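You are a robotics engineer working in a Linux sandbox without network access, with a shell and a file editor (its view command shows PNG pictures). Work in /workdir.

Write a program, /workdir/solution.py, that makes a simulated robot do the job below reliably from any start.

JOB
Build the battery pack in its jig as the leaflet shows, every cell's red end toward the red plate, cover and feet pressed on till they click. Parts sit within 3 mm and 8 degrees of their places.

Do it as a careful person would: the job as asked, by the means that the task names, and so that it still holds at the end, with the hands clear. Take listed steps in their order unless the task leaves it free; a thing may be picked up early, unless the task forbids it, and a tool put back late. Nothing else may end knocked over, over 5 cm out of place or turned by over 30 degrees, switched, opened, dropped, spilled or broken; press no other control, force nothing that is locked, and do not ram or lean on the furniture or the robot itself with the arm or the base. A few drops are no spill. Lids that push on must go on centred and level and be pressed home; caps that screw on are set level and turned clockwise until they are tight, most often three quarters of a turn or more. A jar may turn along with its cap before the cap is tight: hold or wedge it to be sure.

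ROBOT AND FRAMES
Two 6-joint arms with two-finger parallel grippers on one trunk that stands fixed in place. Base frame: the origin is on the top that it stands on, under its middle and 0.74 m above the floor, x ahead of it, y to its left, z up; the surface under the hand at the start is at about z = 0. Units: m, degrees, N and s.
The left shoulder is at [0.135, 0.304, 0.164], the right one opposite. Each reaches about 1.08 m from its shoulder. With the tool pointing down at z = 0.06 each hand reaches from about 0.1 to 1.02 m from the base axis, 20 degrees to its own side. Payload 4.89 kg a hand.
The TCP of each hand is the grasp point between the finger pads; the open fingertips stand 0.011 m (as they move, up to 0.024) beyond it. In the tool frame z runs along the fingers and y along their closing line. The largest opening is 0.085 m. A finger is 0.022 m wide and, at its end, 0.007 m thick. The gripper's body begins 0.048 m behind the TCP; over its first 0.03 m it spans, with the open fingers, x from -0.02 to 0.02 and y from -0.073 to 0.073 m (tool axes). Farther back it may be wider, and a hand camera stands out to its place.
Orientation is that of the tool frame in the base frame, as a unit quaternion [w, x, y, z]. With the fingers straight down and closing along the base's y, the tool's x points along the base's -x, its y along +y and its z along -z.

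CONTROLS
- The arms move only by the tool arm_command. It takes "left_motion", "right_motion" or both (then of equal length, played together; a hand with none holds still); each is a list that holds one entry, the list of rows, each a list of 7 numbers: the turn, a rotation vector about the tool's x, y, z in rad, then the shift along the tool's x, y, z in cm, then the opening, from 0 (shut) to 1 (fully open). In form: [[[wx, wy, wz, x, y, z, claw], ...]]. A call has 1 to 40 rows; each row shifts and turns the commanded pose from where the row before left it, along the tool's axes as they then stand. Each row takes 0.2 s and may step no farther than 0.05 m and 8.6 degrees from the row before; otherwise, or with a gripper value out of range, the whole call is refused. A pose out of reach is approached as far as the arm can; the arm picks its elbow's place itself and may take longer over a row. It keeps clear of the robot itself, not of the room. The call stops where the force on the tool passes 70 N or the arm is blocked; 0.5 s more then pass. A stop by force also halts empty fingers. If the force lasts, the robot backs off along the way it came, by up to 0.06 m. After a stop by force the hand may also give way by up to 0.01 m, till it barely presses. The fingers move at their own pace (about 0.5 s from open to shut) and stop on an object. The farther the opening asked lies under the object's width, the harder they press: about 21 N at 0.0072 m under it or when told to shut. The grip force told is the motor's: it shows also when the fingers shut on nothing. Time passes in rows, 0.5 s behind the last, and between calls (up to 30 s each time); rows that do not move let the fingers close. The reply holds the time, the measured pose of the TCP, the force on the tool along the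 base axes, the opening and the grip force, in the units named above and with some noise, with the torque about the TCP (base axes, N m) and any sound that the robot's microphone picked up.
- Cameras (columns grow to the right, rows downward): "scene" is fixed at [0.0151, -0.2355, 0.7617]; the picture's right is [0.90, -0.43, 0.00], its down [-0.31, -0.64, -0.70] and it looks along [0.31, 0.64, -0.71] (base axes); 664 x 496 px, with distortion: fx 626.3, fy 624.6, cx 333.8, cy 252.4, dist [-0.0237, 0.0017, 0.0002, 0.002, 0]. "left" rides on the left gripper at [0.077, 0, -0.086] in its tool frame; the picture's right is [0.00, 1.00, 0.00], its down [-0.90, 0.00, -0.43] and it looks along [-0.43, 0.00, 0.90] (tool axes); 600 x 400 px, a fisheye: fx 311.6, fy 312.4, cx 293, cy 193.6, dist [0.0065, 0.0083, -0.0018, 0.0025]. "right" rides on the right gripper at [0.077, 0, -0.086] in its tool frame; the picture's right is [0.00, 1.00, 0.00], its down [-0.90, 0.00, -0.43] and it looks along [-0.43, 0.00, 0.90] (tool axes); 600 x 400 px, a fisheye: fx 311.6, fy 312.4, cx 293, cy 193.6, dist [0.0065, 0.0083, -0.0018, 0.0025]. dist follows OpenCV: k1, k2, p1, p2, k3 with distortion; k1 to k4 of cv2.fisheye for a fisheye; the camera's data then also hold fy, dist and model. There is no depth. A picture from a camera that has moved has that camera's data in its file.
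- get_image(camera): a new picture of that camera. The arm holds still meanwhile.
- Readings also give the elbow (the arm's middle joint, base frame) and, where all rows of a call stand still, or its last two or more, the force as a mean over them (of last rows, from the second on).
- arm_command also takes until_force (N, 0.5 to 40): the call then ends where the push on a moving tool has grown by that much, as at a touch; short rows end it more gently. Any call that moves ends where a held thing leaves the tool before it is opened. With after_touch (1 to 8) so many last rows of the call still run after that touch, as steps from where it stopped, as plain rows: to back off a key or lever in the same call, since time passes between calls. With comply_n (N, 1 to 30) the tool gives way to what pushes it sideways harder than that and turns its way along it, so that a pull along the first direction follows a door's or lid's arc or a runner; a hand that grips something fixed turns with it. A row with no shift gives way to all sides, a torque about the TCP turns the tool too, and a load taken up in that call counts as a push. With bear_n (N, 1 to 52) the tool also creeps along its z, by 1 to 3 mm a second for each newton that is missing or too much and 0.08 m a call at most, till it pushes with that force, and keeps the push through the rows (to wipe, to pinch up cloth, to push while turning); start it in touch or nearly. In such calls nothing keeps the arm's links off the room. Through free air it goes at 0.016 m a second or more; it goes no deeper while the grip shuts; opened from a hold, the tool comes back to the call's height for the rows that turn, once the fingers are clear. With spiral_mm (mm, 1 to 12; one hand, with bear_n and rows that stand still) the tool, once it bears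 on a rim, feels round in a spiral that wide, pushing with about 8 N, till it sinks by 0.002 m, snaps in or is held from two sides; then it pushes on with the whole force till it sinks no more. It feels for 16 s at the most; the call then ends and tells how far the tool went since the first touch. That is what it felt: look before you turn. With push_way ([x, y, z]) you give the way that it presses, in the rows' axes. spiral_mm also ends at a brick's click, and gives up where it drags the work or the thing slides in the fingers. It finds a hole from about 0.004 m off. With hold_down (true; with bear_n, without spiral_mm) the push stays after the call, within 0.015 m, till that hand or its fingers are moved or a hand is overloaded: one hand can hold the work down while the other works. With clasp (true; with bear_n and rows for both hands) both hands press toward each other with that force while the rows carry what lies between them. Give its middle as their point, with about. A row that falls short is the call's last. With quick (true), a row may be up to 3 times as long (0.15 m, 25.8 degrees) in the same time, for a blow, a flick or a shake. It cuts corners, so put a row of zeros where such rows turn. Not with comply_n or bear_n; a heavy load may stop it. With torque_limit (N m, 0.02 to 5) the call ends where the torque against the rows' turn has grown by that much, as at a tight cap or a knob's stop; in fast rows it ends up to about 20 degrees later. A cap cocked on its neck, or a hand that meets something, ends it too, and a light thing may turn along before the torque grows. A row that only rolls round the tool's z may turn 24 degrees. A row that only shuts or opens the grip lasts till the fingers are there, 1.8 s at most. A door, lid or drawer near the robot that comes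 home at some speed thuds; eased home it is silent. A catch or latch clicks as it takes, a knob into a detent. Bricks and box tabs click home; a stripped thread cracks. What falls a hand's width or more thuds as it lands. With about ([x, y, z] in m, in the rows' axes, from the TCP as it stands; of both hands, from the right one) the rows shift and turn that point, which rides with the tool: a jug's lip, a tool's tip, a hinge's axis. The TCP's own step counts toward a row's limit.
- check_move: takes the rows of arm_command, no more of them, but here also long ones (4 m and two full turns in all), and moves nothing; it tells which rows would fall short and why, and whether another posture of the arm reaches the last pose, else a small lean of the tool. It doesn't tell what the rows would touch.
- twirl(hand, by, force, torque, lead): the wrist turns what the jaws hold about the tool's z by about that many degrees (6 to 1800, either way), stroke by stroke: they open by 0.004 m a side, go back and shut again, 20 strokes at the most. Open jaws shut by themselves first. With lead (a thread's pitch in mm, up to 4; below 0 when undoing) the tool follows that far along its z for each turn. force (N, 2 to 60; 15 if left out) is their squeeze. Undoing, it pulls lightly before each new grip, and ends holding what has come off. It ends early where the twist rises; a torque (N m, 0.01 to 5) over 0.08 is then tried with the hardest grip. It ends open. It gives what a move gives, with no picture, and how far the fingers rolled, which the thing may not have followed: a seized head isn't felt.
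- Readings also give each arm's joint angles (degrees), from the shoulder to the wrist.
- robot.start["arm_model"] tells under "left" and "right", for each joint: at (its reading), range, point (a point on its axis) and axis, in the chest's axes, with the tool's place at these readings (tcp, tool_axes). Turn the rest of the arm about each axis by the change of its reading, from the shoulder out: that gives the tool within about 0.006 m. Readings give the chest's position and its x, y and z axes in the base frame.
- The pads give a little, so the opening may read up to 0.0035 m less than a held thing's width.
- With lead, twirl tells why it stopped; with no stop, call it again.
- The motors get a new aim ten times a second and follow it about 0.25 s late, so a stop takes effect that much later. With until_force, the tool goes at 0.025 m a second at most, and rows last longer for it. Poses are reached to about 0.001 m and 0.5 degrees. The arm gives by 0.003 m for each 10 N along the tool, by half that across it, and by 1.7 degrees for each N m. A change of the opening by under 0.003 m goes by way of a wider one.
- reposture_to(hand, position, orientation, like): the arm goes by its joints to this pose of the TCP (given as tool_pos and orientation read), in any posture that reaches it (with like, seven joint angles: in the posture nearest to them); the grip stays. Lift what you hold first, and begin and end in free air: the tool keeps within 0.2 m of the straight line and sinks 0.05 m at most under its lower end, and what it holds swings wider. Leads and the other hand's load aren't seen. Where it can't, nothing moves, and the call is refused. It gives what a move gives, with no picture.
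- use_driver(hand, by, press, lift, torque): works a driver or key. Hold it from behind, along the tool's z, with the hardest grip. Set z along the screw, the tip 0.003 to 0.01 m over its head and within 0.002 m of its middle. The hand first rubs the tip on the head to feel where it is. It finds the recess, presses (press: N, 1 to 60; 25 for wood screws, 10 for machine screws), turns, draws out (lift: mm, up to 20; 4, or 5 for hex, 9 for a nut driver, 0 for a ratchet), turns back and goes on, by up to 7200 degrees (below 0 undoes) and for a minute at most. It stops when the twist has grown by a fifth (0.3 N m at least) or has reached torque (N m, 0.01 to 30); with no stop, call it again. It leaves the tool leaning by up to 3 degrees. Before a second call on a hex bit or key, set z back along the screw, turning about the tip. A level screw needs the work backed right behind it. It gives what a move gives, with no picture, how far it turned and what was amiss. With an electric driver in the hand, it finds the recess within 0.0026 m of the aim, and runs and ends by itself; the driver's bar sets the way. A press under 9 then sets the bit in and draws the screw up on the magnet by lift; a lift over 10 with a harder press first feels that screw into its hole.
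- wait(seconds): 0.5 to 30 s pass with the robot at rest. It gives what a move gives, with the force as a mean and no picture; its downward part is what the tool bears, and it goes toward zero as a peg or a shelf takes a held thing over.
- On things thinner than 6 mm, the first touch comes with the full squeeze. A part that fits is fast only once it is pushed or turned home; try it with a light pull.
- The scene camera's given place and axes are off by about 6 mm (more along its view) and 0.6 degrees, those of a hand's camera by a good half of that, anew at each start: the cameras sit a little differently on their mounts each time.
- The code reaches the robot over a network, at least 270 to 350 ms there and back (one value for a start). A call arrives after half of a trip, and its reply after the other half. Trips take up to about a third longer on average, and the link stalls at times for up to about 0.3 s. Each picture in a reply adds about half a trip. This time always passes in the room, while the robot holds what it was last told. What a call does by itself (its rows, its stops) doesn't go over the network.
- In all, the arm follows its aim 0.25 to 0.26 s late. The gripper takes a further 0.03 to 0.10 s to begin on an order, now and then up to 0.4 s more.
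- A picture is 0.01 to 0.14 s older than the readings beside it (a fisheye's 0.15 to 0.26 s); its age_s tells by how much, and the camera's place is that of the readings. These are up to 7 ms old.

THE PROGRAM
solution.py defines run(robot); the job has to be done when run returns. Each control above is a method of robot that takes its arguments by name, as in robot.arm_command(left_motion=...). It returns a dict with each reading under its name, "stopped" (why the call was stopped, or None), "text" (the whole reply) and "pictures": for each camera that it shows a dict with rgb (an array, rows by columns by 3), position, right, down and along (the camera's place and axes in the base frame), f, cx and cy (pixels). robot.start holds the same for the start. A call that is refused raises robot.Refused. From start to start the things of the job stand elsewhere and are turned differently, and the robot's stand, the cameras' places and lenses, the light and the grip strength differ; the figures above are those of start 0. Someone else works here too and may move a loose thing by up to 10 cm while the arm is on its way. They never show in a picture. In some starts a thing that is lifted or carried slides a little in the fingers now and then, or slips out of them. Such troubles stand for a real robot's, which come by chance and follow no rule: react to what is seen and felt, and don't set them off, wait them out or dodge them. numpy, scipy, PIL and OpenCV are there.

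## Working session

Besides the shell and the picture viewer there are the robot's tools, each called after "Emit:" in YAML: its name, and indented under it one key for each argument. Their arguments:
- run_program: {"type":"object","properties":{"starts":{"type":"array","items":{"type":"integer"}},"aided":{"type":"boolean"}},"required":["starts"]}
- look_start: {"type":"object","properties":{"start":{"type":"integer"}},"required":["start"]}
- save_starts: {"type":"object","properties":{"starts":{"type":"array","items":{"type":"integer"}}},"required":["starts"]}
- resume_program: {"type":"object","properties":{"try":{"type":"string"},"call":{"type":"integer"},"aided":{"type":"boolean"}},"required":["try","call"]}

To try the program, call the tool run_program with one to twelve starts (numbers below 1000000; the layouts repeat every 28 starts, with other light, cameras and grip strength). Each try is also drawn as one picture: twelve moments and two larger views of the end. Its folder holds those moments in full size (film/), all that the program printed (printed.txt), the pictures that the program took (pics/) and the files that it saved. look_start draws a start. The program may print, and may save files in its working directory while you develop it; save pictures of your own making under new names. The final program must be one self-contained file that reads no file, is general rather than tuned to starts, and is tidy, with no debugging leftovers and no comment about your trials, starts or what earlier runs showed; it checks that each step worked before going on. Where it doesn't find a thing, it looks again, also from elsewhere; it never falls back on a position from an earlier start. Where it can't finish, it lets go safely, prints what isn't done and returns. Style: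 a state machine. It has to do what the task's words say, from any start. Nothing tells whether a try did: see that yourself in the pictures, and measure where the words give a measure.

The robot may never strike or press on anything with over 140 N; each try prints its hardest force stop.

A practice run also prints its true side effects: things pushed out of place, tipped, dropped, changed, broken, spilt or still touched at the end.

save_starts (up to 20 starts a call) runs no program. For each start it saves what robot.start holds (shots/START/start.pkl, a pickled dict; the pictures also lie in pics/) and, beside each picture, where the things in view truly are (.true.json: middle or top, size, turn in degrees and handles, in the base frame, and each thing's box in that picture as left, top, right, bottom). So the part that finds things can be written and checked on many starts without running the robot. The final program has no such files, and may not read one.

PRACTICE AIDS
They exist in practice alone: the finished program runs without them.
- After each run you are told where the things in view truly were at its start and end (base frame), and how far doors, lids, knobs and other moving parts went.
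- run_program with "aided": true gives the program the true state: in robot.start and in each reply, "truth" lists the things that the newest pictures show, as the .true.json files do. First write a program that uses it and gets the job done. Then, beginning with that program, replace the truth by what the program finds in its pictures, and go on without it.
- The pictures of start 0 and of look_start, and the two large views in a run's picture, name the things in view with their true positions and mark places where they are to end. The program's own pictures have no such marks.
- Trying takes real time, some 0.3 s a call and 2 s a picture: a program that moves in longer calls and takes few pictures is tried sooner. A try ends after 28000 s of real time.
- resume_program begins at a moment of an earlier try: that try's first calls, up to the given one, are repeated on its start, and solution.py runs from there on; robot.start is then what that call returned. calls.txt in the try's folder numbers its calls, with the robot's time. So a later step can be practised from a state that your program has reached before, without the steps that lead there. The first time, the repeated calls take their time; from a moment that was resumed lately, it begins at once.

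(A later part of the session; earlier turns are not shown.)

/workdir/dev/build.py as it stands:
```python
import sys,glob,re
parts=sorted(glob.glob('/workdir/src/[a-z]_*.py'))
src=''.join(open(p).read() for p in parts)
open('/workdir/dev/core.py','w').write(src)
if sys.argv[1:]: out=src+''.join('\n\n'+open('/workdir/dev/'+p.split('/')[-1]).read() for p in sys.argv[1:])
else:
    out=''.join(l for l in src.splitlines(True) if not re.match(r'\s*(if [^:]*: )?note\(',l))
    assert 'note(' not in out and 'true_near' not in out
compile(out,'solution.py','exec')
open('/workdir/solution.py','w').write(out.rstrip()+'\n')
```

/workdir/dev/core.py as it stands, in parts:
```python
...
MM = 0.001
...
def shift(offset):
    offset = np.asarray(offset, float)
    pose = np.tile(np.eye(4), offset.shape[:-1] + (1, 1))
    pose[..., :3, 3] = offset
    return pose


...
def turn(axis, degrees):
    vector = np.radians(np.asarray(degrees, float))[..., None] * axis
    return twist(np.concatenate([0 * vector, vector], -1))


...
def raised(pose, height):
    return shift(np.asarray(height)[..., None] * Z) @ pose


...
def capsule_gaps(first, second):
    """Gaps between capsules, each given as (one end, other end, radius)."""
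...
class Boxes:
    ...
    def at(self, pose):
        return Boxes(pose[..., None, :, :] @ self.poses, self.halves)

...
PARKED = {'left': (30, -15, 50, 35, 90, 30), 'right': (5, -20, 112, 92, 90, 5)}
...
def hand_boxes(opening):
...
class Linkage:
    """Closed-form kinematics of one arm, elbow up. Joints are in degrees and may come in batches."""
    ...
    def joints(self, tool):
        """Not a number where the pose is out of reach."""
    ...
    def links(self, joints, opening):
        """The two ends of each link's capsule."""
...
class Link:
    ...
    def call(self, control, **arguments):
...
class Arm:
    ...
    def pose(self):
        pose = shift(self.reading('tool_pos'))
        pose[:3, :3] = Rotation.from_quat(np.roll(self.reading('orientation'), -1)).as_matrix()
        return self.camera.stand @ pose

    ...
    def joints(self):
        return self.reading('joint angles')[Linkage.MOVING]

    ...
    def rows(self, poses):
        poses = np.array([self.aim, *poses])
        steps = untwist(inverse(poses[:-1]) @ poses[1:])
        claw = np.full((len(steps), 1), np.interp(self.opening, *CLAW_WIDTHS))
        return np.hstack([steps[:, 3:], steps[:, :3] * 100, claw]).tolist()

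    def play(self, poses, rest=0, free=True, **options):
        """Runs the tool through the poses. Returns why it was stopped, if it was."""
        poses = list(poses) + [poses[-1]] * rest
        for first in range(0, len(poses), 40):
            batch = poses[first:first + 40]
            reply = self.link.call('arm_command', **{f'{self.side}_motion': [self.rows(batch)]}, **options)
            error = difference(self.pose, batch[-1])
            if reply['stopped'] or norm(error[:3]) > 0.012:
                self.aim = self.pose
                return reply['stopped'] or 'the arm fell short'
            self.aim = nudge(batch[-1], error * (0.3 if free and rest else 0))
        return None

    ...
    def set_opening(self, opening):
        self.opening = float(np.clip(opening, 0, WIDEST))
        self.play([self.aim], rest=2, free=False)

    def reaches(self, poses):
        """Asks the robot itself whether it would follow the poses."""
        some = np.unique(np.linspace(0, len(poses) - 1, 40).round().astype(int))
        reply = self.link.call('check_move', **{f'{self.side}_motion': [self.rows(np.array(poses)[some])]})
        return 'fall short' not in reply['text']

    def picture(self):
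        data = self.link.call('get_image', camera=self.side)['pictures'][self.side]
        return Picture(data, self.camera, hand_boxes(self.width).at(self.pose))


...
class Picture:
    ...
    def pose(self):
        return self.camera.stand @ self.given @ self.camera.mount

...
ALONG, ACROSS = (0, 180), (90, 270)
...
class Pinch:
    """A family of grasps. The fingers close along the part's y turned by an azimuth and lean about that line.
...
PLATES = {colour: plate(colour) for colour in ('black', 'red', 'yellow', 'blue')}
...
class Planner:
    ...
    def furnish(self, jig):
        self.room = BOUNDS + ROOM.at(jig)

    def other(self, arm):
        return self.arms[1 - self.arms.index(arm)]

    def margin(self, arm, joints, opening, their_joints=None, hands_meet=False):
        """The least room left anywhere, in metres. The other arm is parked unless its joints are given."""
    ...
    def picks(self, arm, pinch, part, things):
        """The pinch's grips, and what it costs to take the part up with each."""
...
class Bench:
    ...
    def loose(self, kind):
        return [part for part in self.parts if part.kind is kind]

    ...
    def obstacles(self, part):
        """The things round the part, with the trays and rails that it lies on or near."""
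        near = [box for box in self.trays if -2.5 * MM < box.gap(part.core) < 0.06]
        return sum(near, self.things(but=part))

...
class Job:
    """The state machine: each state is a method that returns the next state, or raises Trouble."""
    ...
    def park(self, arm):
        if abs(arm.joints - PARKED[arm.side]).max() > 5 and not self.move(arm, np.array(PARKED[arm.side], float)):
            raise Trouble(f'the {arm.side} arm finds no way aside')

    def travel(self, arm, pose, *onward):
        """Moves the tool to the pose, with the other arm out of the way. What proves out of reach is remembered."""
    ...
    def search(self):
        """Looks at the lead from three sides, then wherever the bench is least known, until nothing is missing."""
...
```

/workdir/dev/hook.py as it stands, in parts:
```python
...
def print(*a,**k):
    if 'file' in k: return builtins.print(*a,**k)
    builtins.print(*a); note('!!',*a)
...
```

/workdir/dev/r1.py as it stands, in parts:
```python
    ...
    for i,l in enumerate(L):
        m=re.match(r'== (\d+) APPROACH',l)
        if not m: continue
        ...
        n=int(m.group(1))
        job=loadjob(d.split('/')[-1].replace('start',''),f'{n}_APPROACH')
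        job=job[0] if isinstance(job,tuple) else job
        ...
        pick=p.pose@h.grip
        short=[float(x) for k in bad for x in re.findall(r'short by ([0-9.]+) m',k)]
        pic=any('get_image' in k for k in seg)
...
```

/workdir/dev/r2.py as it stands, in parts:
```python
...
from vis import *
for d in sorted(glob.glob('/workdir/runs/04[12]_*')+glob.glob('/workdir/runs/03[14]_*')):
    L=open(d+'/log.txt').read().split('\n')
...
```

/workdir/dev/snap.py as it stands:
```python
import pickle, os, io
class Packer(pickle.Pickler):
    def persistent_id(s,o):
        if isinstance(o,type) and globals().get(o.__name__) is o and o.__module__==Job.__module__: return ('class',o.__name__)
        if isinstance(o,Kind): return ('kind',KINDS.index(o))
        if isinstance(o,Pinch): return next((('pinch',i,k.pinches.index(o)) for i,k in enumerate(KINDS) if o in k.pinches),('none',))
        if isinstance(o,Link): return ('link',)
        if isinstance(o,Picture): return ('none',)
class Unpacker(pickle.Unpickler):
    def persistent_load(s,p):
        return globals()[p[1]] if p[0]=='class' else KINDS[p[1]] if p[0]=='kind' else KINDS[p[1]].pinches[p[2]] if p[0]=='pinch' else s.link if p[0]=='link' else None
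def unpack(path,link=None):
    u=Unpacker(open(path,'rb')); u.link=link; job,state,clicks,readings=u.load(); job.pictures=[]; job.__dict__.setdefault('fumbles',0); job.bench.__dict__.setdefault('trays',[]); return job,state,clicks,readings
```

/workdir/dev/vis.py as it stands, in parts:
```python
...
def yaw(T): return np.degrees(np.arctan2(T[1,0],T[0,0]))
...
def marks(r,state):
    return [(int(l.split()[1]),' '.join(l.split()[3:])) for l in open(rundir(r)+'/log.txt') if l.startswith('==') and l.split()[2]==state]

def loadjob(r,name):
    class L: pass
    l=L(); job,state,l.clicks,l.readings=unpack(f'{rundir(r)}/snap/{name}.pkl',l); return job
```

```bash
cd /workdir/dev; cat > r3.py <<'E'
import re,glob,sys
from vis import *
def detail(job,arm,pose,opening):
    P=job.planner; other=P.other(arm); j=arm.linkage.joints(pose); a,b=arm.linkage.links(j,opening); g=Linkage.GUARDS
    i,k=Linkage.OWN_PAIRS
    own=capsule_gaps((a[i],b[i],g[i]),(a[k],b[k],g[k]))
    c,d=other.linkage.links(np.array(PARKED[other.side],float),other.opening)
    bt=capsule_gaps((a[:,None],b[:,None],g[:,None]),(c,d,g))
    o=np.argsort(own)[:2]; q=np.argsort(bt,None)[:2]
    return ' '.join(f'own{i[n]}-{k[n]}:{own[n]*1000:.0f}' for n in o if own[n]<0.04)+' '+' '.join(f'bt{n//18}-{n%18}:{bt.ravel()[n]*1000:.0f}' for n in q if bt.ravel()[n]<0.04)
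for d in sorted(glob.glob('/workdir/runs/04[12]_*')):
    L=open(d+'/log.txt').read().split('\n')
    for i,l in enumerate(L):
        m=re.match(r'== (\d+) APPROACH',l)
        if not m: continue
        seg=[]
        for k in L[i+1:]:
            if k.startswith('=='): break
            seg.append(k)
        bad=[k for k in seg if 'fall short' in k]
        n=int(m.group(1))
        job=loadjob(d.split('/')[-1].replace('start',''),f'{n}_APPROACH')
        h,p=job.hold,job.part
        pick=p.pose@h.grip
        pic=any('get_image' in k for k in seg)
        hover=any('arm_command' in k and h.arm.side in k and k is not seg[0] for k in seg)
        if not bad or pic:
            if job.planner.margin(h.arm,h.arm.linkage.joints(pick[None]),h.pinch.opening)[0]<0.015 and detail(job,h.arm,pick,h.pinch.opening).strip(): print('OK  ',d[-12:],n,h.arm.side[0],p.kind.name,h.pinch.opening,detail(job,h.arm,pick,h.pinch.opening))
            continue
        short=np.median([float(x) for k in bad for x in re.findall(r'short by ([0-9.]+) m',k)])
        if hover: print('DELIV',d[-12:],n,h.arm.side[0],p.kind.name,short,detail(job,h.arm,h.target@h.grip,h.pinch.opening),'| stop',detail(job,h.arm,raised(h.target@h.grip,short),h.pinch.opening)); continue
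        print('BAD ',d[-12:],n,h.arm.side[0],p.kind.name,(job.arms[0].linkage.base*1000).round(),short,detail(job,h.arm,pick,h.pinch.opening),'| stop',detail(job,h.arm,pick@shift(-short*Z),h.pinch.opening))
E
python3 r3.py
```

```text
OK   041_start140 231 l red plate 0.047 own7-2:12 own7-3:28 
OK   041_start140 256 l yellow plate 0.0173 own7-2:12 own7-3:27 
OK   041_start140 281 l blue plate 0.047 own7-2:16 own10-3:28 
OK   041_start142 55 l black plate 0.0173 own7-2:7 own7-3:20 
OK   041_start142 78 l red plate 0.0173 own7-2:5 own11-3:15 
OK   041_start142 129 l blue plate 0.047 own7-2:17 own7-3:32 
OK   041_start146 77 l red plate 0.047 own7-2:11 own7-3:26 
OK   041_start146 142 l blue plate 0.047 own7-2:-2 own7-3:14 
OK   041_start148 125 l blue plate 0.0173 own7-2:9 own12-1:14 
BAD  041_start155 130 l blue plate [ 60. 420. 164.] 0.009999999999999998 own7-2:5 own7-3:19  | stop own7-2:12 own10-3:20 
OK   041_start156 106 l yellow plate 0.0173 own7-2:10 own8-4:20 
OK   041_start156 133 l blue plate 0.0173 own7-2:4 own7-3:17 
OK   042_start168 49 l black plate 0.0173 own11-3:1 own7-2:4 
OK   042_start168 76 l red plate 0.047 own7-2:12 own11-3:17 
OK   042_start168 109 l yellow plate 0.0173 own7-2:12 own7-3:26 
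OK   042_start168 135 l blue plate 0.047 own7-2:16 own10-3:27 
OK   042_start176 54 l black plate 0.0173 own7-2:11 own7-3:24 
OK   042_start176 136 r blue plate 0.0173  bt12-1:3 bt11-2:5
OK   042_start176 171 r blue plate 0.0173  bt13-1:3 bt10-1:5
OK   042_start179 78 l red plate 0.0173 own7-2:11 own7-3:23 
OK   042_start179 133 r blue plate 0.0173  bt12-1:36
OK   042_start182 92 r red plate 0.047  bt12-1:34 bt15-1:34
BAD  042_start182 125 l yellow plate [ 60. 420. 164.] 0.021 own11-3:3 own7-2:8  | stop own11-3:4 own11-4:16 
OK   042_start182 132 l yellow plate 0.047 own7-2:18 own7-3:33 
BAD  042_start182 167 l blue plate [ 60. 420. 164.] 0.033 own7-2:0 own13-1:2  | stop own16-1:13 own13-1:19 
BAD  042_start182 172 l blue plate [ 60. 420. 164.] 0.0335 own7-2:0 own12-1:2  | stop own15-1:13 own12-1:20 
BAD  042_start182 177 r blue plate [ 60. 420. 164.] 0.0395  bt12-1:2 bt15-1:4 | stop  bt15-1:16 bt12-1:24
BAD  042_start182 184 r blue plate [ 60. 420. 164.] 0.039  bt13-1:2 bt16-1:4 | stop  bt16-1:16 bt13-1:23
BAD  042_start182 189 r blue plate [ 60. 420. 164.] 0.0335  bt12-1:5 bt15-1:5 | stop  bt15-1:16 bt12-1:25
BAD  042_start182 194 r blue plate [ 60. 420. 164.] 0.034  bt13-1:5 bt16-1:5 | stop  bt16-1:16 bt13-1:25
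BAD  042_start182 199 l blue plate [ 60. 420. 164.] 0.029 own12-1:5 own15-1:5  | stop own15-1:14 own12-1:22 
BAD  042_start182 204 l blue plate [ 60. 420. 164.] 0.028 own13-1:5 own16-1:5  | stop own16-1:13 own13-1:21 
BAD  042_start182 209 r blue plate [ 60. 420. 164.] 0.026  bt12-1:9 bt15-0:9 | stop  bt15-1:17 bt12-1:24
BAD  042_start182 214 r blue plate [ 60. 420. 164.] 0.03  bt13-1:6 bt16-0:9 | stop  bt16-1:17 bt13-1:22
BAD  042_start182 219 l blue plate [ 60. 420. 164.] 0.0225 own7-2:4 own12-1:6  | stop own15-1:14 own12-1:18 
BAD  042_start182 224 l blue plate [ 60. 420. 164.] 0.0245 own7-2:4 own13-1:6  | stop own16-1:15 own13-1:19 
BAD  042_start182 229 r blue plate [ 60. 420. 164.] 0.021  bt15-0:10 bt15-1:10 | stop  bt15-1:18 bt15-0:24
BAD  042_start182 234 r blue plate [ 60. 420. 164.] 0.025500000000000002  bt13-1:9 bt16-0:9 | stop  bt16-1:17 bt13-1:24
BAD  042_start182 239 l blue plate [ 60. 420. 164.] 0.016 own15-0:10 own15-1:10  | stop own15-1:16 own15-0:20 
BAD  042_start182 244 r blue plate [ 60. 420. 164.] 0.035  bt12-1:3 bt15-0:9 | stop  bt15-1:16 bt12-1:20
BAD  042_start182 249 l blue plate [ 60. 420. 164.] 0.021 own13-1:9 own16-0:9  | stop own16-1:15 own13-1:21 
BAD  042_start182 254 r blue plate [ 60. 420. 164.] 0.036  bt13-1:3 bt16-0:9 | stop  bt16-1:16 bt13-1:21
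BAD  042_start182 259 l blue plate [ 60. 420. 164.] 0.022 own12-1:9 own15-0:9  | stop own15-1:16 own12-1:22 
BAD  042_start182 264 r blue plate [ 60. 420. 164.] 0.03  bt12-1:6 bt15-0:9 | stop  bt15-1:17 bt12-1:22
BAD  042_start182 269 l blue plate [ 60. 420. 164.] 0.019 own15-0:10 own15-1:10  | stop own15-1:16 own15-0:22 
BAD  042_start182 274 l blue plate [ 60. 420. 164.] 0.017 own16-0:10 own16-1:10  | stop own16-1:15 own16-0:20 
BAD  042_start182 279 r blue plate [ 60. 420. 164.] 0.024  bt15-0:10 bt15-1:10 | stop  bt15-1:18 bt15-0:25
BAD  042_start182 284 r blue plate [ 60. 420. 164.] 0.0225  bt16-0:10 bt16-1:10 | stop  bt16-1:17 bt16-0:24
OK   042_start182 331 r blue plate 0.045  bt15-0:11 bt15-1:11
BAD  042_start182 359 r blue plate [ 60. 420. 164.] 0.0205  bt12-1:-1 bt10-1:5 | stop  bt12-1:7 bt10-1:17
BAD  042_start182 364 r blue plate [ 60. 420. 164.] 0.02  bt13-1:-1 bt10-1:5 | stop  bt13-1:6 bt10-1:17
BAD  042_start183 141 l blue plate [ 60. 420. 164.] 0.014 own7-2:6 own7-3:19  | stop own7-2:15 own10-3:18 
DELIV 042_start183 145 l blue plate 0.036 own10-3:10 own10-4:19  | stop own10-3:1 own10-4:9 
OK   042_start187 129 l yellow plate 0.0173 own7-2:3 own7-3:20 
BAD  042_start187 157 r blue plate [ 60. 420. 164.] 0.0135  bt15-1:10 bt11-2:11 | stop  bt15-1:14 bt11-2:18
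BAD  042_start187 164 r blue plate [ 60. 420. 164.] 0.0125  bt16-1:10 bt16-0:11 | stop  bt16-1:14 bt16-0:19
BAD  042_start187 169 l blue plate [ 60. 420. 164.] 0.014 own7-2:8 own16-1:9  | stop own16-1:13 own10-3:14 
BAD  042_start187 174 r blue plate [ 60. 420. 164.] 0.0165  bt16-1:9 bt16-0:10 | stop  bt16-1:13 bt16-0:20
BAD  042_start187 179 r blue plate [ 60. 420. 164.] 0.009999999999999998  bt15-1:10 bt15-0:11 | stop  bt15-1:14 bt15-0:19
BAD  042_start187 184 r blue plate [ 60. 420. 164.] 0.010499999999999999  bt16-1:10 bt16-0:11 | stop  bt16-1:14 bt16-0:19
BAD  042_start187 189 r blue plate [ 60. 420. 164.] 0.0175  bt11-2:-2 bt15-1:9 | stop  bt11-2:7 bt15-1:14
BAD  042_start187 194 l blue plate [ 60. 420. 164.] 0.032 own7-2:11 own16-0:15  | stop own16-1:25 own10-3:25 
OK   042_start187 199 r blue plate 0.045  bt15-0:15 bt15-1:15
DELIV 042_start188 185 l board 0.027 own7-2:1 own10-3:12  | stop own10-3:7 own10-4:16 
OK   042_start192 80 l red plate 0.047 own7-2:5 own7-3:22 
OK   042_start192 145 r blue plate 0.0173  bt12-1:7 bt10-1:14
OK   042_start194 50 l black plate 0.0173 own7-2:15 own8-4:27 
OK   042_start194 77 l red plate 0.0173 own7-2:7 own7-3:22 
BAD  042_start194 130 l blue plate [ 60. 420. 164.] 0.014499999999999999 own7-2:-3 own11-3:2  | stop own11-3:1 own7-2:9 
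BAD  042_start194 135 l blue plate [ 60. 420. 164.] 0.005 own7-2:-2 own7-3:14  | stop own7-2:2 own7-3:18 
BAD  042_start194 140 l blue plate [ 60. 420. 164.] 0.005 own7-2:-2 own7-3:14  | stop own7-2:2 own7-3:18 
```

```bash
cd /workdir; sed -n 1,200p src/d_parts.py
```

```text
# ---------------------------------------------------------------- the kit
# The jig's frame lies on the bench under the middle of the shell: x toward the channel at the back,
# y toward the black plate. A part's frame lies in its middle, with y along it and z up.

UPRIGHT, ON_SIDE, INVERTED = turn(Y, (0,)), turn(Y, (90, -90)), turn(Y, (180,))
ALONG, ACROSS = (0, 180), (90, 270)
LEANS = tuple(range(-40, 41, 5))
STEEP_LEANS = tuple(range(-50, 51, 10))
SLANTS = (*range(-55, -20, 5), *range(25, 60, 5))


@dataclass(eq=False)
class Pinch:
    """A family of grasps. The fingers close along the part's y turned by an azimuth and lean about that line.

    They come from the top or, for a part that has fallen, from other faces. They reach down by depth and open
    by gap on either hand of middle; offsets shift them along their width, and corner shifts them as they lean.
    They still hold the part if they stop short by spare.
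    """
    azimuths: tuple
    width: float
    depth: float
    leans: tuple = LEANS
    gap: float = 5
    offsets: tuple = (0,)
    corner: float = 0
    cost: float = 0
    faces: np.ndarray = None
    middle: tuple = (0, 0, 0)
    spare: int = 0

    @property
    def opening(self):
        return (self.width + 2 * self.gap) * MM

    def grips(self, half):
        """The tool's poses in the part's frame, and a cost for each."""
        azimuth, lean, offset = np.array(list(product(self.azimuths, self.leans, self.offsets)), float).T
        sides, rise = (UPRIGHT, 4) if self.faces is None else (self.faces, 11 - self.corner)
        top = abs(sides[0, :3, 2]) @ half
        height = top - (self.depth - rise * abs(np.sin(np.radians(lean)))) * MM
        aside = -self.corner * MM * np.clip(lean / 20, -1, 1)
        tips = shift(height[:, None] * Z + offset[:, None] * MM * turn(Z, azimuth % 180)[:, :3, 0])
        tips = tips @ turn(Z, azimuth) @ turn(Y, lean) @ shift(aside[:, None] * X)
        tools = np.concatenate(sides[:, None] @ tips @ DOWN @ shift(-fingertip(self.width * MM) * Z))
        costs = self.cost + (lean / 20) ** 2 + abs(offset) / 10
        return shift(np.array(self.middle) * MM) @ tools, np.tile(costs, len(sides))


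@dataclass(eq=False)
class Kind:
    """A sort of part. It shows patches as it stands and flank as it lies, and is spotted by the first of them.

    As delivered it stands so high over the bench, in a berth: a piece of tray with two rails.
    It may be let go from so high over its seat (drop); if it can lean there, the squaring pinch stands it upright.
    slack is the error that its seat forgives, in millimetres along and degrees about its axes.
    Where its outline is the same upside down, its colour changes only at the telltale points.
    It is pressed at the first of its thumbs and, if need be, at the others. A round or hollow part is solid only
    in its core. Fallen, it is looked for level and with its ends tipped by each of tips.
    """
    name: str
    size: tuple
    patches: list
    pinches: list
    symmetries: np.ndarray
    stands: float
    drop: float
    slack: tuple
    flank: list = ()
    telltale: list = ()
    knobs: tuple = ()
    berth: tuple = ()
    squaring: Pinch = None
    thumbs: tuple = ((0, 0, 1), (0, -0.55, 1), (0, 0.55, 1))
    core: tuple = None
    tips: tuple = ()
    snaps: bool = False
    least_score: float = 0.5

    def __post_init__(self):
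        self.half = np.array(self.size) * MM / 2
        span = np.outer(self.size, (-0.5, 0.5)).ravel()
        self.box, self.solid = Boxes.spanning(span, *self.knobs), Boxes.spanning(self.core or span)
        self.swing = np.clip(200 / self.size[1], 1.2, 4)
        self.sliding = looseness(np.eye(4), (1.5, 1.5, 0), (0, 0, self.swing))
        sides = ON_SIDE[:0 if not self.flank else 1 if len(self.symmetries) > 1 else 2]
        self.rests = np.concatenate([turn(X, (0, *self.tips)), sides])

    def figure(self, pose, eye):
        sight = abs(carry(inverse(pose), eye))
        return self.flank if self.flank and pose[2, 2] < 0.7 and sight[0] > 0.25 * sight[2] else self.patches

    def underside(self, pose):
        """The height of the part's lowest corner."""
        return self.box.at(pose).corners()[..., 2].min(-1)


def berth(width, length, rail_from, rail_to, rail_length, rail_height):
    rails = [(side * rail_from, side * rail_to, -rail_length / 2, rail_length / 2, 0, rail_height) for side in (-1, 1)]
    return [Boxes.spanning(span) for span in [(-width / 2, width / 2, -length / 2, length / 2, 0, 3), *rails]]


RACK = berth(40, 64, 2.5, 5, 44, 10)


def plate(colour):
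    frame = [(-1.95, 1.95, -20, 20, 3, 8.3), (-1.95, 1.95, -20, -17.3, -7, 8.3), (-1.95, 1.95, 17.3, 20, -7, 8.3)]
    return Kind(f'{colour} plate', (5.3, 40, 18.5), [Patch(colour, span) for span in frame],
                [Pinch(ACROSS, 5.3, 9, gap=6, offsets=(0, -5, 5), spare=3), Pinch(ALONG, 40, 8, gap=3.5, cost=7, spare=2),
                 Pinch(ALONG, 40, 7.2, SLANTS, 2.5, corner=-6, cost=9),
                 Pinch(ALONG, 40, 5, STEEP_LEANS, 4, faces=ON_SIDE, spare=2),
                 *(Pinch(ACROSS, 18.5, 5, STEEP_LEANS, gap, (0, -8, 8, -14, 14), 11, cost, ON_SIDE, spare=2)
                   for gap, cost in ((3.5, 2), (2, 8))),
                 Pinch(ALONG, 40, 5, STEEP_LEANS, 2, (0, -4, 4), corner=11, cost=8, faces=ON_SIDE, spare=2)],
                turn(Z, ALONG), stands=4, drop=8, slack=(0.5, 0.5, 1, 1, 1, 0.7), berth=RACK,
                squaring=Pinch(ACROSS, 5.3, 4.5, gap=11, offsets=(0, -5, 5), spare=1),
                flank=[Patch(colour, (-2.2, 2.2, -17.3, 17.3, -1.9, 4.1), 'window'),
                       Patch(colour, (-0.9, 0.9, -19.8, 19.8, -9.2, 9.2))])


PLATES = {colour: plate(colour) for colour in ('black', 'red', 'yellow', 'blue')}
FUSE = Kind('fuse', (4.2, 24, 17.6), [Patch('white', (-2.05, 2.05, -12.05, 12.05, 8.5, 8.5))],
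            [Pinch(ACROSS, 4.2, 8.5, gap=6, spare=3), Pinch(ACROSS, 4.2, 6, gap=6, cost=3),
             Pinch(ALONG, 24, 5, gap=4, offsets=(0, -7, 7), corner=4, cost=9),
             Pinch(ALONG, 24, 4, STEEP_LEANS, 4, (0, -4, 4), corner=11, faces=ON_SIDE, spare=1),
             Pinch(ALONG, 24, 4, (0,), 4, (-12, 12), faces=ON_SIDE, spare=1),
             Pinch(ACROSS, 17.6, 4, STEEP_LEANS, 3.5, (0, -6, 6), corner=11, cost=2, faces=ON_SIDE, spare=1)],
            turn(Z, ALONG), stands=4, drop=9, slack=(0.5, 0.6, 1, 1, 1, 1), berth=RACK, least_score=0.6,
            flank=[Patch('white', (-2.05, 2.05, -12.05, 12.05, -8.8, 8.8), 'face')],
            telltale=list(product((2,), (-10.3, -9.3, 9.3, 10.3), (-6.8, -5.5, -4.2))))
BOARD = Kind('board', (4, 130, 16.5),
             [Patch('white', (-2.15, 2.15, 19.7, 49.6, 14, 14)), Patch('green', (-0.6, 0.6, -65, 65, -4, 8.25))],
             [Pinch(ACROSS, 4, 8.5, gap=6, offsets=(-16, -22), spare=3),
              Pinch(ACROSS, 16.5, 4, LEANS[::2], 4, (6, -4, -20, -48), faces=ON_SIDE, spare=1),
              Pinch(ALONG, 30, 4, SLANTS, 4, corner=11, cost=3, faces=ON_SIDE, middle=(0, 34.65, 12.5))],
             UPRIGHT, stands=4, drop=9, slack=(0.5, 0.5, 1, 0.6, 1, 0.3), knobs=((-2.2, 2.2, 19.7, 49.6, 8, 15),),
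             berth=berth(20, 236, 2, 5, 110, 10), thumbs=((0, -0.3, 1), (0, -0.75, 1), (0, 0.53, 1.8)),
             flank=[Patch('white', (-2, 2, 19.7, 49.6, 8.3, 14.2)), Patch('green', (-0.6, 0.6, -65, 65, -8.2, 8.2))])
CELL = Kind('cell', (18.4, 65, 18.4),
            [Patch('teal', (-8.9, 8.9, -22.1, 32.6, -8.9, 8.9), 'sleeve'),
             Patch('red', (-8.9, 8.9, -31.4, -22.1, -8.9, 8.9), 'sleeve')],
            [Pinch(ALONG, 65, 7, LEANS[2:-2], corner=4), Pinch(ALONG, 65, 12, SLANTS, corner=4, cost=4),
             *(Pinch(ACROSS, 18.4, depth, LEANS[2:-2], 3, (0, -10, 10, -20, 20), cost=20 - depth) for depth in (12, 7)),
             Pinch(ACROSS, 18.4, 12, SLANTS, 3, (0, -15, 15), cost=13)],
            UPRIGHT, stands=4, drop=12, slack=(0.8, 0.25, 1, 1, 2, 0.7), berth=berth(40, 76, 6.5, 8.5, 54, 6),
            core=(-6.4, 6.4, -32.5, 32.5, -6.4, 6.4), tips=(-30, 30))
COVER = Kind('cover', (59, 236, 13.6),
             [Patch('white', (-23.3, 11, -75.3, 55, 6.2, 6.2)), Patch('black', (18.35, 24.35, 53.8, 85.8, 6.2, 6.2)),
              Patch('white', (15.25, 27.45, 50.65, 88.95, 6.2, 6.2))],
             [Pinch(ACROSS, 59, 10, LEANS[3:-3], gap, (0, -15, 15, -30, 30), cost=6 - gap, spare=5) for gap in (6, 2.5)],
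             UPRIGHT, stands=0, drop=0, slack=(0.5, 0.5, 1, 0.5, 1, 0.25), snaps=True,
             core=(-29.5, 29.5, -118, 118, 2.5, 6.8))
FOOT = Kind('foot', (13, 13, 11), [Patch('black', (-6.35, 6.35, -6.35, 6.35, -5.5, 3.6), 'disc')],
            [Pinch(tuple(range(0, 360, 20)), 13, 6.5, LEANS[::2], corner=7),
             Pinch(ALONG, 13, 12.5, STEEP_LEANS, 4, corner=5, faces=ON_SIDE, spare=4),
             Pinch(ACROSS, 11, 7, STEEP_LEANS, 3, (0, -6, 6), corner=5, cost=4, faces=ON_SIDE, spare=3),
             Pinch(tuple(range(0, 360, 45)), 13, 9.5, STEEP_LEANS, 4, corner=5, faces=INVERTED, spare=4)],
            turn(Z, range(0, 360, 40)), stands=0, drop=1, slack=(0.5, 0.5, 1, 2, 2, 5), snaps=True,
            flank=[Patch('black', (-6.3, 6.3, -6.3, 6.3, -5.2, 5.2), 'disc')],
            telltale=list(product((0,), (-5.9, -5.4, 5.4, 5.9), (4.4, 4.9))), thumbs=((0, 0, 1),),
            core=(-4.5, 4.5, -4.5, 4.5, -5.5, 5.5), least_score=0.6)

FLOOR, LEDGE, LIP = 8.5, 16.3, 21
ROWS, BAYS = (7.3, -14.3), (72.8, 0, -72.8)
MARKS = [(np.array([row, bay + along, FLOOR]) * MM, along < 0) for row in ROWS for bay in BAYS for along in (-25.4, 25.4)]
JIG_PLATE = Boxes.spanning((-41, 41, -133, 133, 0, 6))
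SHELL = JIG_PLATE + Boxes.spanning((-36, 36, -129, -100, 0, 12), (-36, 36, 100, 129, 0, 12), (-29.5, 29.5, -118, 118, 0, LEDGE),
                                   (-26.3, -24, -115, 115, 0, LIP), (24, 26.3, -115, 115, 0, LIP),
                                   (-26.3, 26.3, -115, -112.5, 0, LIP), (-26.3, 26.3, 112.5, 115, 0, LIP),
                                   (-4.5, -2.5, -106, 106, 0, 17.5), (17, 18.7, -113, 113, 0, 18.5))
# Round the jig: the bench's top, the stretches of it where parts lie and where cells may roll, the wall and the leaflet.
TOP = Boxes.spanning((-900, 900, -900, 900, -100, -1))
BENCH = (-0.2, 0.35), (-0.205, 0.333)
WHOLE_BENCH = (-0.34, 0.35), (-0.36, 0.333)
ROOM = (Boxes.spanning((-900, 900, 331, 600, -100, 1500))
        + Boxes.spanning((0, 100, -900, 272, 0, 283)).at(shift([0.288, 0, 0]) @ turn(Y, 19.3)))


@dataclass(eq=False)
class Part:
    kind: Kind
    pose: np.ndarray
    fallen: bool = False

    @property
    def box(self):
        return self.kind.box.at(self.pose)

    @property
    def core(self):
        return self.kind.solid.at(self.pose)

    def apart(self, other):
        return norm(self.pose[:3, 3] - other.pose[:3, 3])


@dataclass(eq=False)
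class Seat:
    """Where a part belongs, in the jig's frame; rim is the height at which it begins to be guided."""
    name: str
```

```bash
cd /workdir/dev; cat > r4.py <<'E'
from vis import *
for run,snap in (('042_182','289_PLAN'),('042_182','167_PLAN'),('042_182','331_PLAN'),('042_187','157_PLAN')):
    job=loadjob(run,snap); P,b=job.planner,job.bench
    part=b.loose(PLATES['blue'])[0]; things=b.obstacles(part)
    print(run,snap,(part.pose[:3,3]*1000).round(1),yaw(part.pose),part.fallen,len(b.trays))
    for pi,pinch in enumerate(part.kind.pinches[:3]):
        for arm in job.arms:
            grips,costs=pinch.grips(part.kind.half)
            tools=part.pose@grips
            slant=np.degrees(np.arccos(-tools[:,2,2]))
            hand=hand_boxes(pinch.opening)+hand_boxes(pinch.width*MM)
            gap=hand.at(tools).gap(things)
            room=P.margin(arm,arm.linkage.joints(tools),pinch.opening)
            g,c=P.picks(arm,pinch,part,things)
            ok=[(round(s),round(r*1000),round(x*1000,1)) for s,r,x in zip(slant,room,gap) if r>0]
            print(' ',pi,arm.side,'slant,room,gap',ok,'picks',sorted(np.degrees(np.arccos(-(part.pose@g)[:,2,2])).round().astype(int).tolist()))
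E
python3 r4.py
```

```text
042_182 289_PLAN [161.1 479.2  13.3] -22.412181032308986 False 36
  0 left slant,room,gap [] picks []
  0 right slant,room,gap [] picks []
  1 left slant,room,gap [(35, 0, np.float64(2.7)), (40, 5, np.float64(2.2)), (40, 5, np.float64(2.2)), (35, 0, np.float64(2.7))] picks []
  1 right slant,room,gap [(35, 2, np.float64(2.7)), (40, 5, np.float64(2.2)), (40, 5, np.float64(2.2)), (35, 2, np.float64(2.7))] picks []
  2 left slant,room,gap [(35, 4, np.float64(3.4)), (40, 7, np.float64(2.8)), (45, 3, np.float64(2.2)), (50, 0, np.float64(1.5)), (45, 3, np.float64(2.2)), (40, 7, np.float64(2.8)), (35, 4, np.float64(3.4))] picks []
  2 right slant,room,gap [(35, 6, np.float64(3.4)), (40, 9, np.float64(2.8)), (45, 10, np.float64(2.2)), (50, 10, np.float64(1.5)), (55, 10, np.float64(0.8)), (45, 4, np.float64(2.2)), (40, 9, np.float64(2.8)), (35, 6, np.float64(3.4))] picks []
042_182 167_PLAN [161.1 479.2  13.3] -22.412181032308986 False 36
  0 left slant,room,gap [] picks []
  0 right slant,room,gap [] picks []
  1 left slant,room,gap [(35, 0, np.float64(2.7)), (40, 5, np.float64(2.2)), (40, 5, np.float64(2.2)), (35, 0, np.float64(2.7))] picks [35, 35, 40, 40]
  1 right slant,room,gap [(35, 2, np.float64(2.7)), (40, 5, np.float64(2.2)), (40, 5, np.float64(2.2)), (35, 2, np.float64(2.7))] picks [35, 35, 40, 40]
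  2 left slant,room,gap [(35, 4, np.float64(3.4)), (40, 7, np.float64(2.8)), (45, 3, np.float64(2.2)), (50, 0, np.float64(1.5)), (45, 3, np.float64(2.2)), (40, 7, np.float64(2.8)), (35, 4, np.float64(3.4))] picks [35, 35, 40, 40, 45, 45, 50]
  2 right slant,room,gap [(35, 6, np.float64(3.4)), (40, 9, np.float64(2.8)), (45, 10, np.float64(2.2)), (50, 10, np.float64(1.5)), (55, 10, np.float64(0.8)), (45, 4, np.float64(2.2)), (40, 9, np.float64(2.8)), (35, 6, np.float64(3.4))] picks [30, 30, 35, 35, 40, 40, 45, 45, 50]
042_182 331_PLAN [162.6 477.7  13.3] -22.747875650939886 False 36
  0 left slant,room,gap [] picks []
  0 right slant,room,gap [] picks []
  1 left slant,room,gap [(35, 2, np.float64(3.8)), (40, 6, np.float64(3.4)), (40, 6, np.float64(3.4)), (35, 2, np.float64(3.8))] picks []
  1 right slant,room,gap [(35, 3, np.float64(3.8)), (40, 6, np.float64(3.4)), (40, 6, np.float64(3.4)), (35, 3, np.float64(3.8))] picks []
  2 left slant,room,gap [(35, 5, np.float64(4.4)), (40, 8, np.float64(3.9)), (45, 4, np.float64(3.1)), (50, 1, np.float64(2.3)), (45, 4, np.float64(3.1)), (40, 8, np.float64(3.9)), (35, 5, np.float64(4.4))] picks [55]
  2 right slant,room,gap [(35, 7, np.float64(4.4)), (40, 10, np.float64(3.9)), (45, 10, np.float64(3.1)), (50, 11, np.float64(2.3)), (55, 11, np.float64(1.7)), (45, 4, np.float64(3.1)), (40, 10, np.float64(3.9)), (35, 7, np.float64(4.4))] picks [55]
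042_187 157_PLAN [163.3 436.9  13.2] -2.135684847504835 False 36
  0 left slant,room,gap [] picks []
  0 right slant,room,gap [] picks []
  1 left slant,room,gap [(35, 1, np.float64(2.7)), (35, 1, np.float64(2.7)), (30, 8, np.float64(3.1))] picks [30]
  1 right slant,room,gap [(35, 10, np.float64(2.7)), (40, 10, np.float64(2.2)), (40, 10, np.float64(2.2)), (35, 10, np.float64(2.7)), (30, 1, np.float64(3.1))] picks [30, 30, 35, 35, 40, 40]
  2 left slant,room,gap [(30, 9, np.float64(3.8))] picks [30]
  2 right slant,room,gap [(30, 4, np.float64(3.8)), (35, 15, np.float64(3.4)), (40, 15, np.float64(2.8)), (45, 16, np.float64(2.2)), (50, 14, np.float64(1.5)), (45, 4, np.float64(2.2)), (40, 15, np.float64(2.8)), (35, 15, np.float64(3.4)), (30, 4, np.float64(3.8))] picks [30, 30, 35, 35, 40, 40]
```

```bash
cd /workdir; cat > dev/probe.py <<'E'
import re
def note(*a): pass
def run(robot):
    job=Job(robot); L,R=job.arms
    job.planner.furnish(shift([0.24,0.22,0]))
    kind=PLATES['blue']; pose=shift([0.161,0.479,0.01325])@turn(Z,-23)
    job.park(R); job.park(L)
    first=True
    for gap in (2.5,1.5):
      for lean,depth,corner in ((45,7.2,-6),(50,7.2,-6),(55,7.2,-6),(55,6.8,-6),(55,6.8,-4),(60,5.8,-6)):
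        pinch=Pinch(ALONG,40,depth,(lean,-lean),gap,corner=corner)
        tools=pose@pinch.grips(kind.half)[0]
        room=job.planner.margin(R,R.linkage.joints(tools),pinch.opening)
        tool=tools[room.argmax()]
        R.opening=pinch.opening
        if first:
            print(job.travel(R,shift([0.03,-0.01,0.0])@tool@shift(-0.06*Z))); first=False
        R.set_opening(pinch.opening)
        out=[]
        for d in range(-6,7):
            t=shift(pose[:3,0]*d*MM)@tool
            poses=[t@shift(-0.06*Z),t@shift(-0.04*Z),t]
            s=job.link.call('check_move',right_motion=[R.rows(np.array(poses))])['text']
            out.append('ok' if 'fall short' not in s else re.search(r'short by ([0-9.]+)',s).group(1))
        print(gap,lean,depth,corner,round(room.max()*1000),out)
E
python3 dev/build.py probe.py
```

```text
(no output)
```

Emit:
run_program:
  starts: [14]
  aided: true

```text
start 14: the program ran to its end; ended at 93 s after 174 calls; force stops 0; side effects: none; picture: runs/044_start14/film.png
truly, at the start (base frame, m): black contact plate middle [0.235, 0.448, 0.013], turned -23.0 degrees; blue contact plate middle [0.161, 0.479, 0.013], turned -23.0 degrees; yellow contact plate middle [0.272, 0.432, 0.013], turned -23.0 degrees; red contact plate middle [0.198, 0.463, 0.013], turned -23.0 degrees; green protection board middle [0.394, 0.172, 0.016], turned -88.0 degrees; white thermal fuse middle [0.309, 0.417, 0.013], turned -113.0 degrees; teal lithium cell middle [0.331, 0.267, 0.013], turned 2.0 degrees; teal lithium cell middle [0.333, 0.228, 0.013], turned 2.0 degrees; teal lithium cell middle [0.335, 0.189, 0.013], turned -178.0 degrees; teal lithium cell middle [0.336, 0.15, 0.013], turned 2.0 degrees; teal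 lithium cell middle [0.338, 0.111, 0.013], turned -178.0 degrees; teal lithium cell middle [0.339, 0.072, 0.013], turned 2.0 degrees; pack cover middle [0.466, 0.208, 0.009], turned -87.0 degrees; pack foot middle [0.363, 0.525, 0.006], turned -58.0 degrees; pack foot middle [0.341, 0.32, 0.006], turned -123.0 degrees; slim netbook battery middle [0.467, -0.055, 0.006], turned -90.0 degrees
truly, at the end (base frame, m): black contact plate middle [0.235, 0.448, 0.013], turned -23.0 degrees; blue contact plate middle [0.161, 0.479, 0.013], turned -23.0 degrees; yellow contact plate middle [0.272, 0.432, 0.013], turned -23.0 degrees; red contact plate middle [0.198, 0.463, 0.013], turned -23.0 degrees; green protection board middle [0.394, 0.172, 0.016], turned -88.0 degrees; white thermal fuse middle [0.309, 0.417, 0.013], turned -113.0 degrees; teal lithium cell middle [0.331, 0.267, 0.013], turned 2.0 degrees; teal lithium cell middle [0.333, 0.228, 0.013], turned 2.0 degrees; teal lithium cell middle [0.335, 0.189, 0.013], turned -178.0 degrees; teal lithium cell middle [0.336, 0.15, 0.013], turned 2.0 degrees; teal lithium cell middle [0.338, 0.111, 0.013], turned -178.0 degrees; teal lithium cell middle [0.339, 0.072, 0.013], turned 2.0 degrees; pack cover middle [0.466, 0.208, 0.009], turned -87.0 degrees; pack foot middle [0.363, 0.525, 0.006], turned -58.0 degrees; pack foot middle [0.341, 0.32, 0.006], turned -123.0 degrees; contact rack middle [0.235, 0.448, 0.005], turned -113.0 degrees
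True
2.5 45 7.2 -6 9 ['0.027', '0.026', '0.025', '0.024', '0.022', '0.021', '0.02', '0.018', '0.016', 'ok', 'ok', 'ok', 'ok']
2.5 50 7.2 -6 10 ['0.025', '0.024', '0.022', '0.021', '0.02', '0.018', '0.017', 'ok', 'ok', 'ok', 'ok', 'ok', 'ok']
2.5 55 7.2 -6 10 ['0.022', '0.021', '0.019', '0.018', '0.005', 'ok', 'ok', 'ok', 'ok', 'ok', 'ok', 'ok', 'ok']
2.5 55 6.8 -6 10 ['0.022', '0.021', '0.019', '0.018', '0.017', 'ok', 'ok', 'ok', 'ok', 'ok', 'ok', 'ok', 'ok']
2.5 55 6.8 -4 9 ['0.023', '0.022', '0.021', '0.019', '0.018', '0.017', '0.016', '0.014', '0.013', 'ok', 'ok', 'ok', 'ok']
2.5 60 5.8 -6 2 ['0.02', '0.019', '0.018', '0.017', '0.014', 'ok', 'ok', 'ok', 'ok', 'ok', 'ok', 'ok', 'ok']
1.5 45 7.2 -6 10 ['0.026', '0.025', '0.024', '0.022', '0.021', '0.02', '0.017', '0.013', 'ok', 'ok', 'ok', 'ok', 'ok']
1.5 50 7.2 -6 10 ['0.024', '0.022', '0.021', '0.02', '0.018', '0.013', 'ok', 'ok', 'ok', 'ok', 'ok', 'ok', 'ok']
1.5 55 7.2 -6 10 ['0.021', '0.019', '0.018', 'ok', 'ok', 'ok', 'ok', 'ok', 'ok', 'ok', 'ok', 'ok', 'ok']
1.5 55 6.8 -6 10 ['0.021', '0.019', '0.018', '0.017', 'ok', 'ok', 'ok', 'ok', 'ok', 'ok', 'ok', 'ok', 'ok']
1.5 55 6.8 -4 9 ['0.022', '0.021', '0.019', '0.018', '0.017', '0.016', '0.014', '0.012', 'ok', 'ok', 'ok', 'ok', 'ok']
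1.5 60 5.8 -6 2 ['0.019', '0.018', '0.016', 'ok', 'ok', 'ok', 'ok', 'ok', 'ok', 'ok', 'ok', 'ok', 'ok']
```

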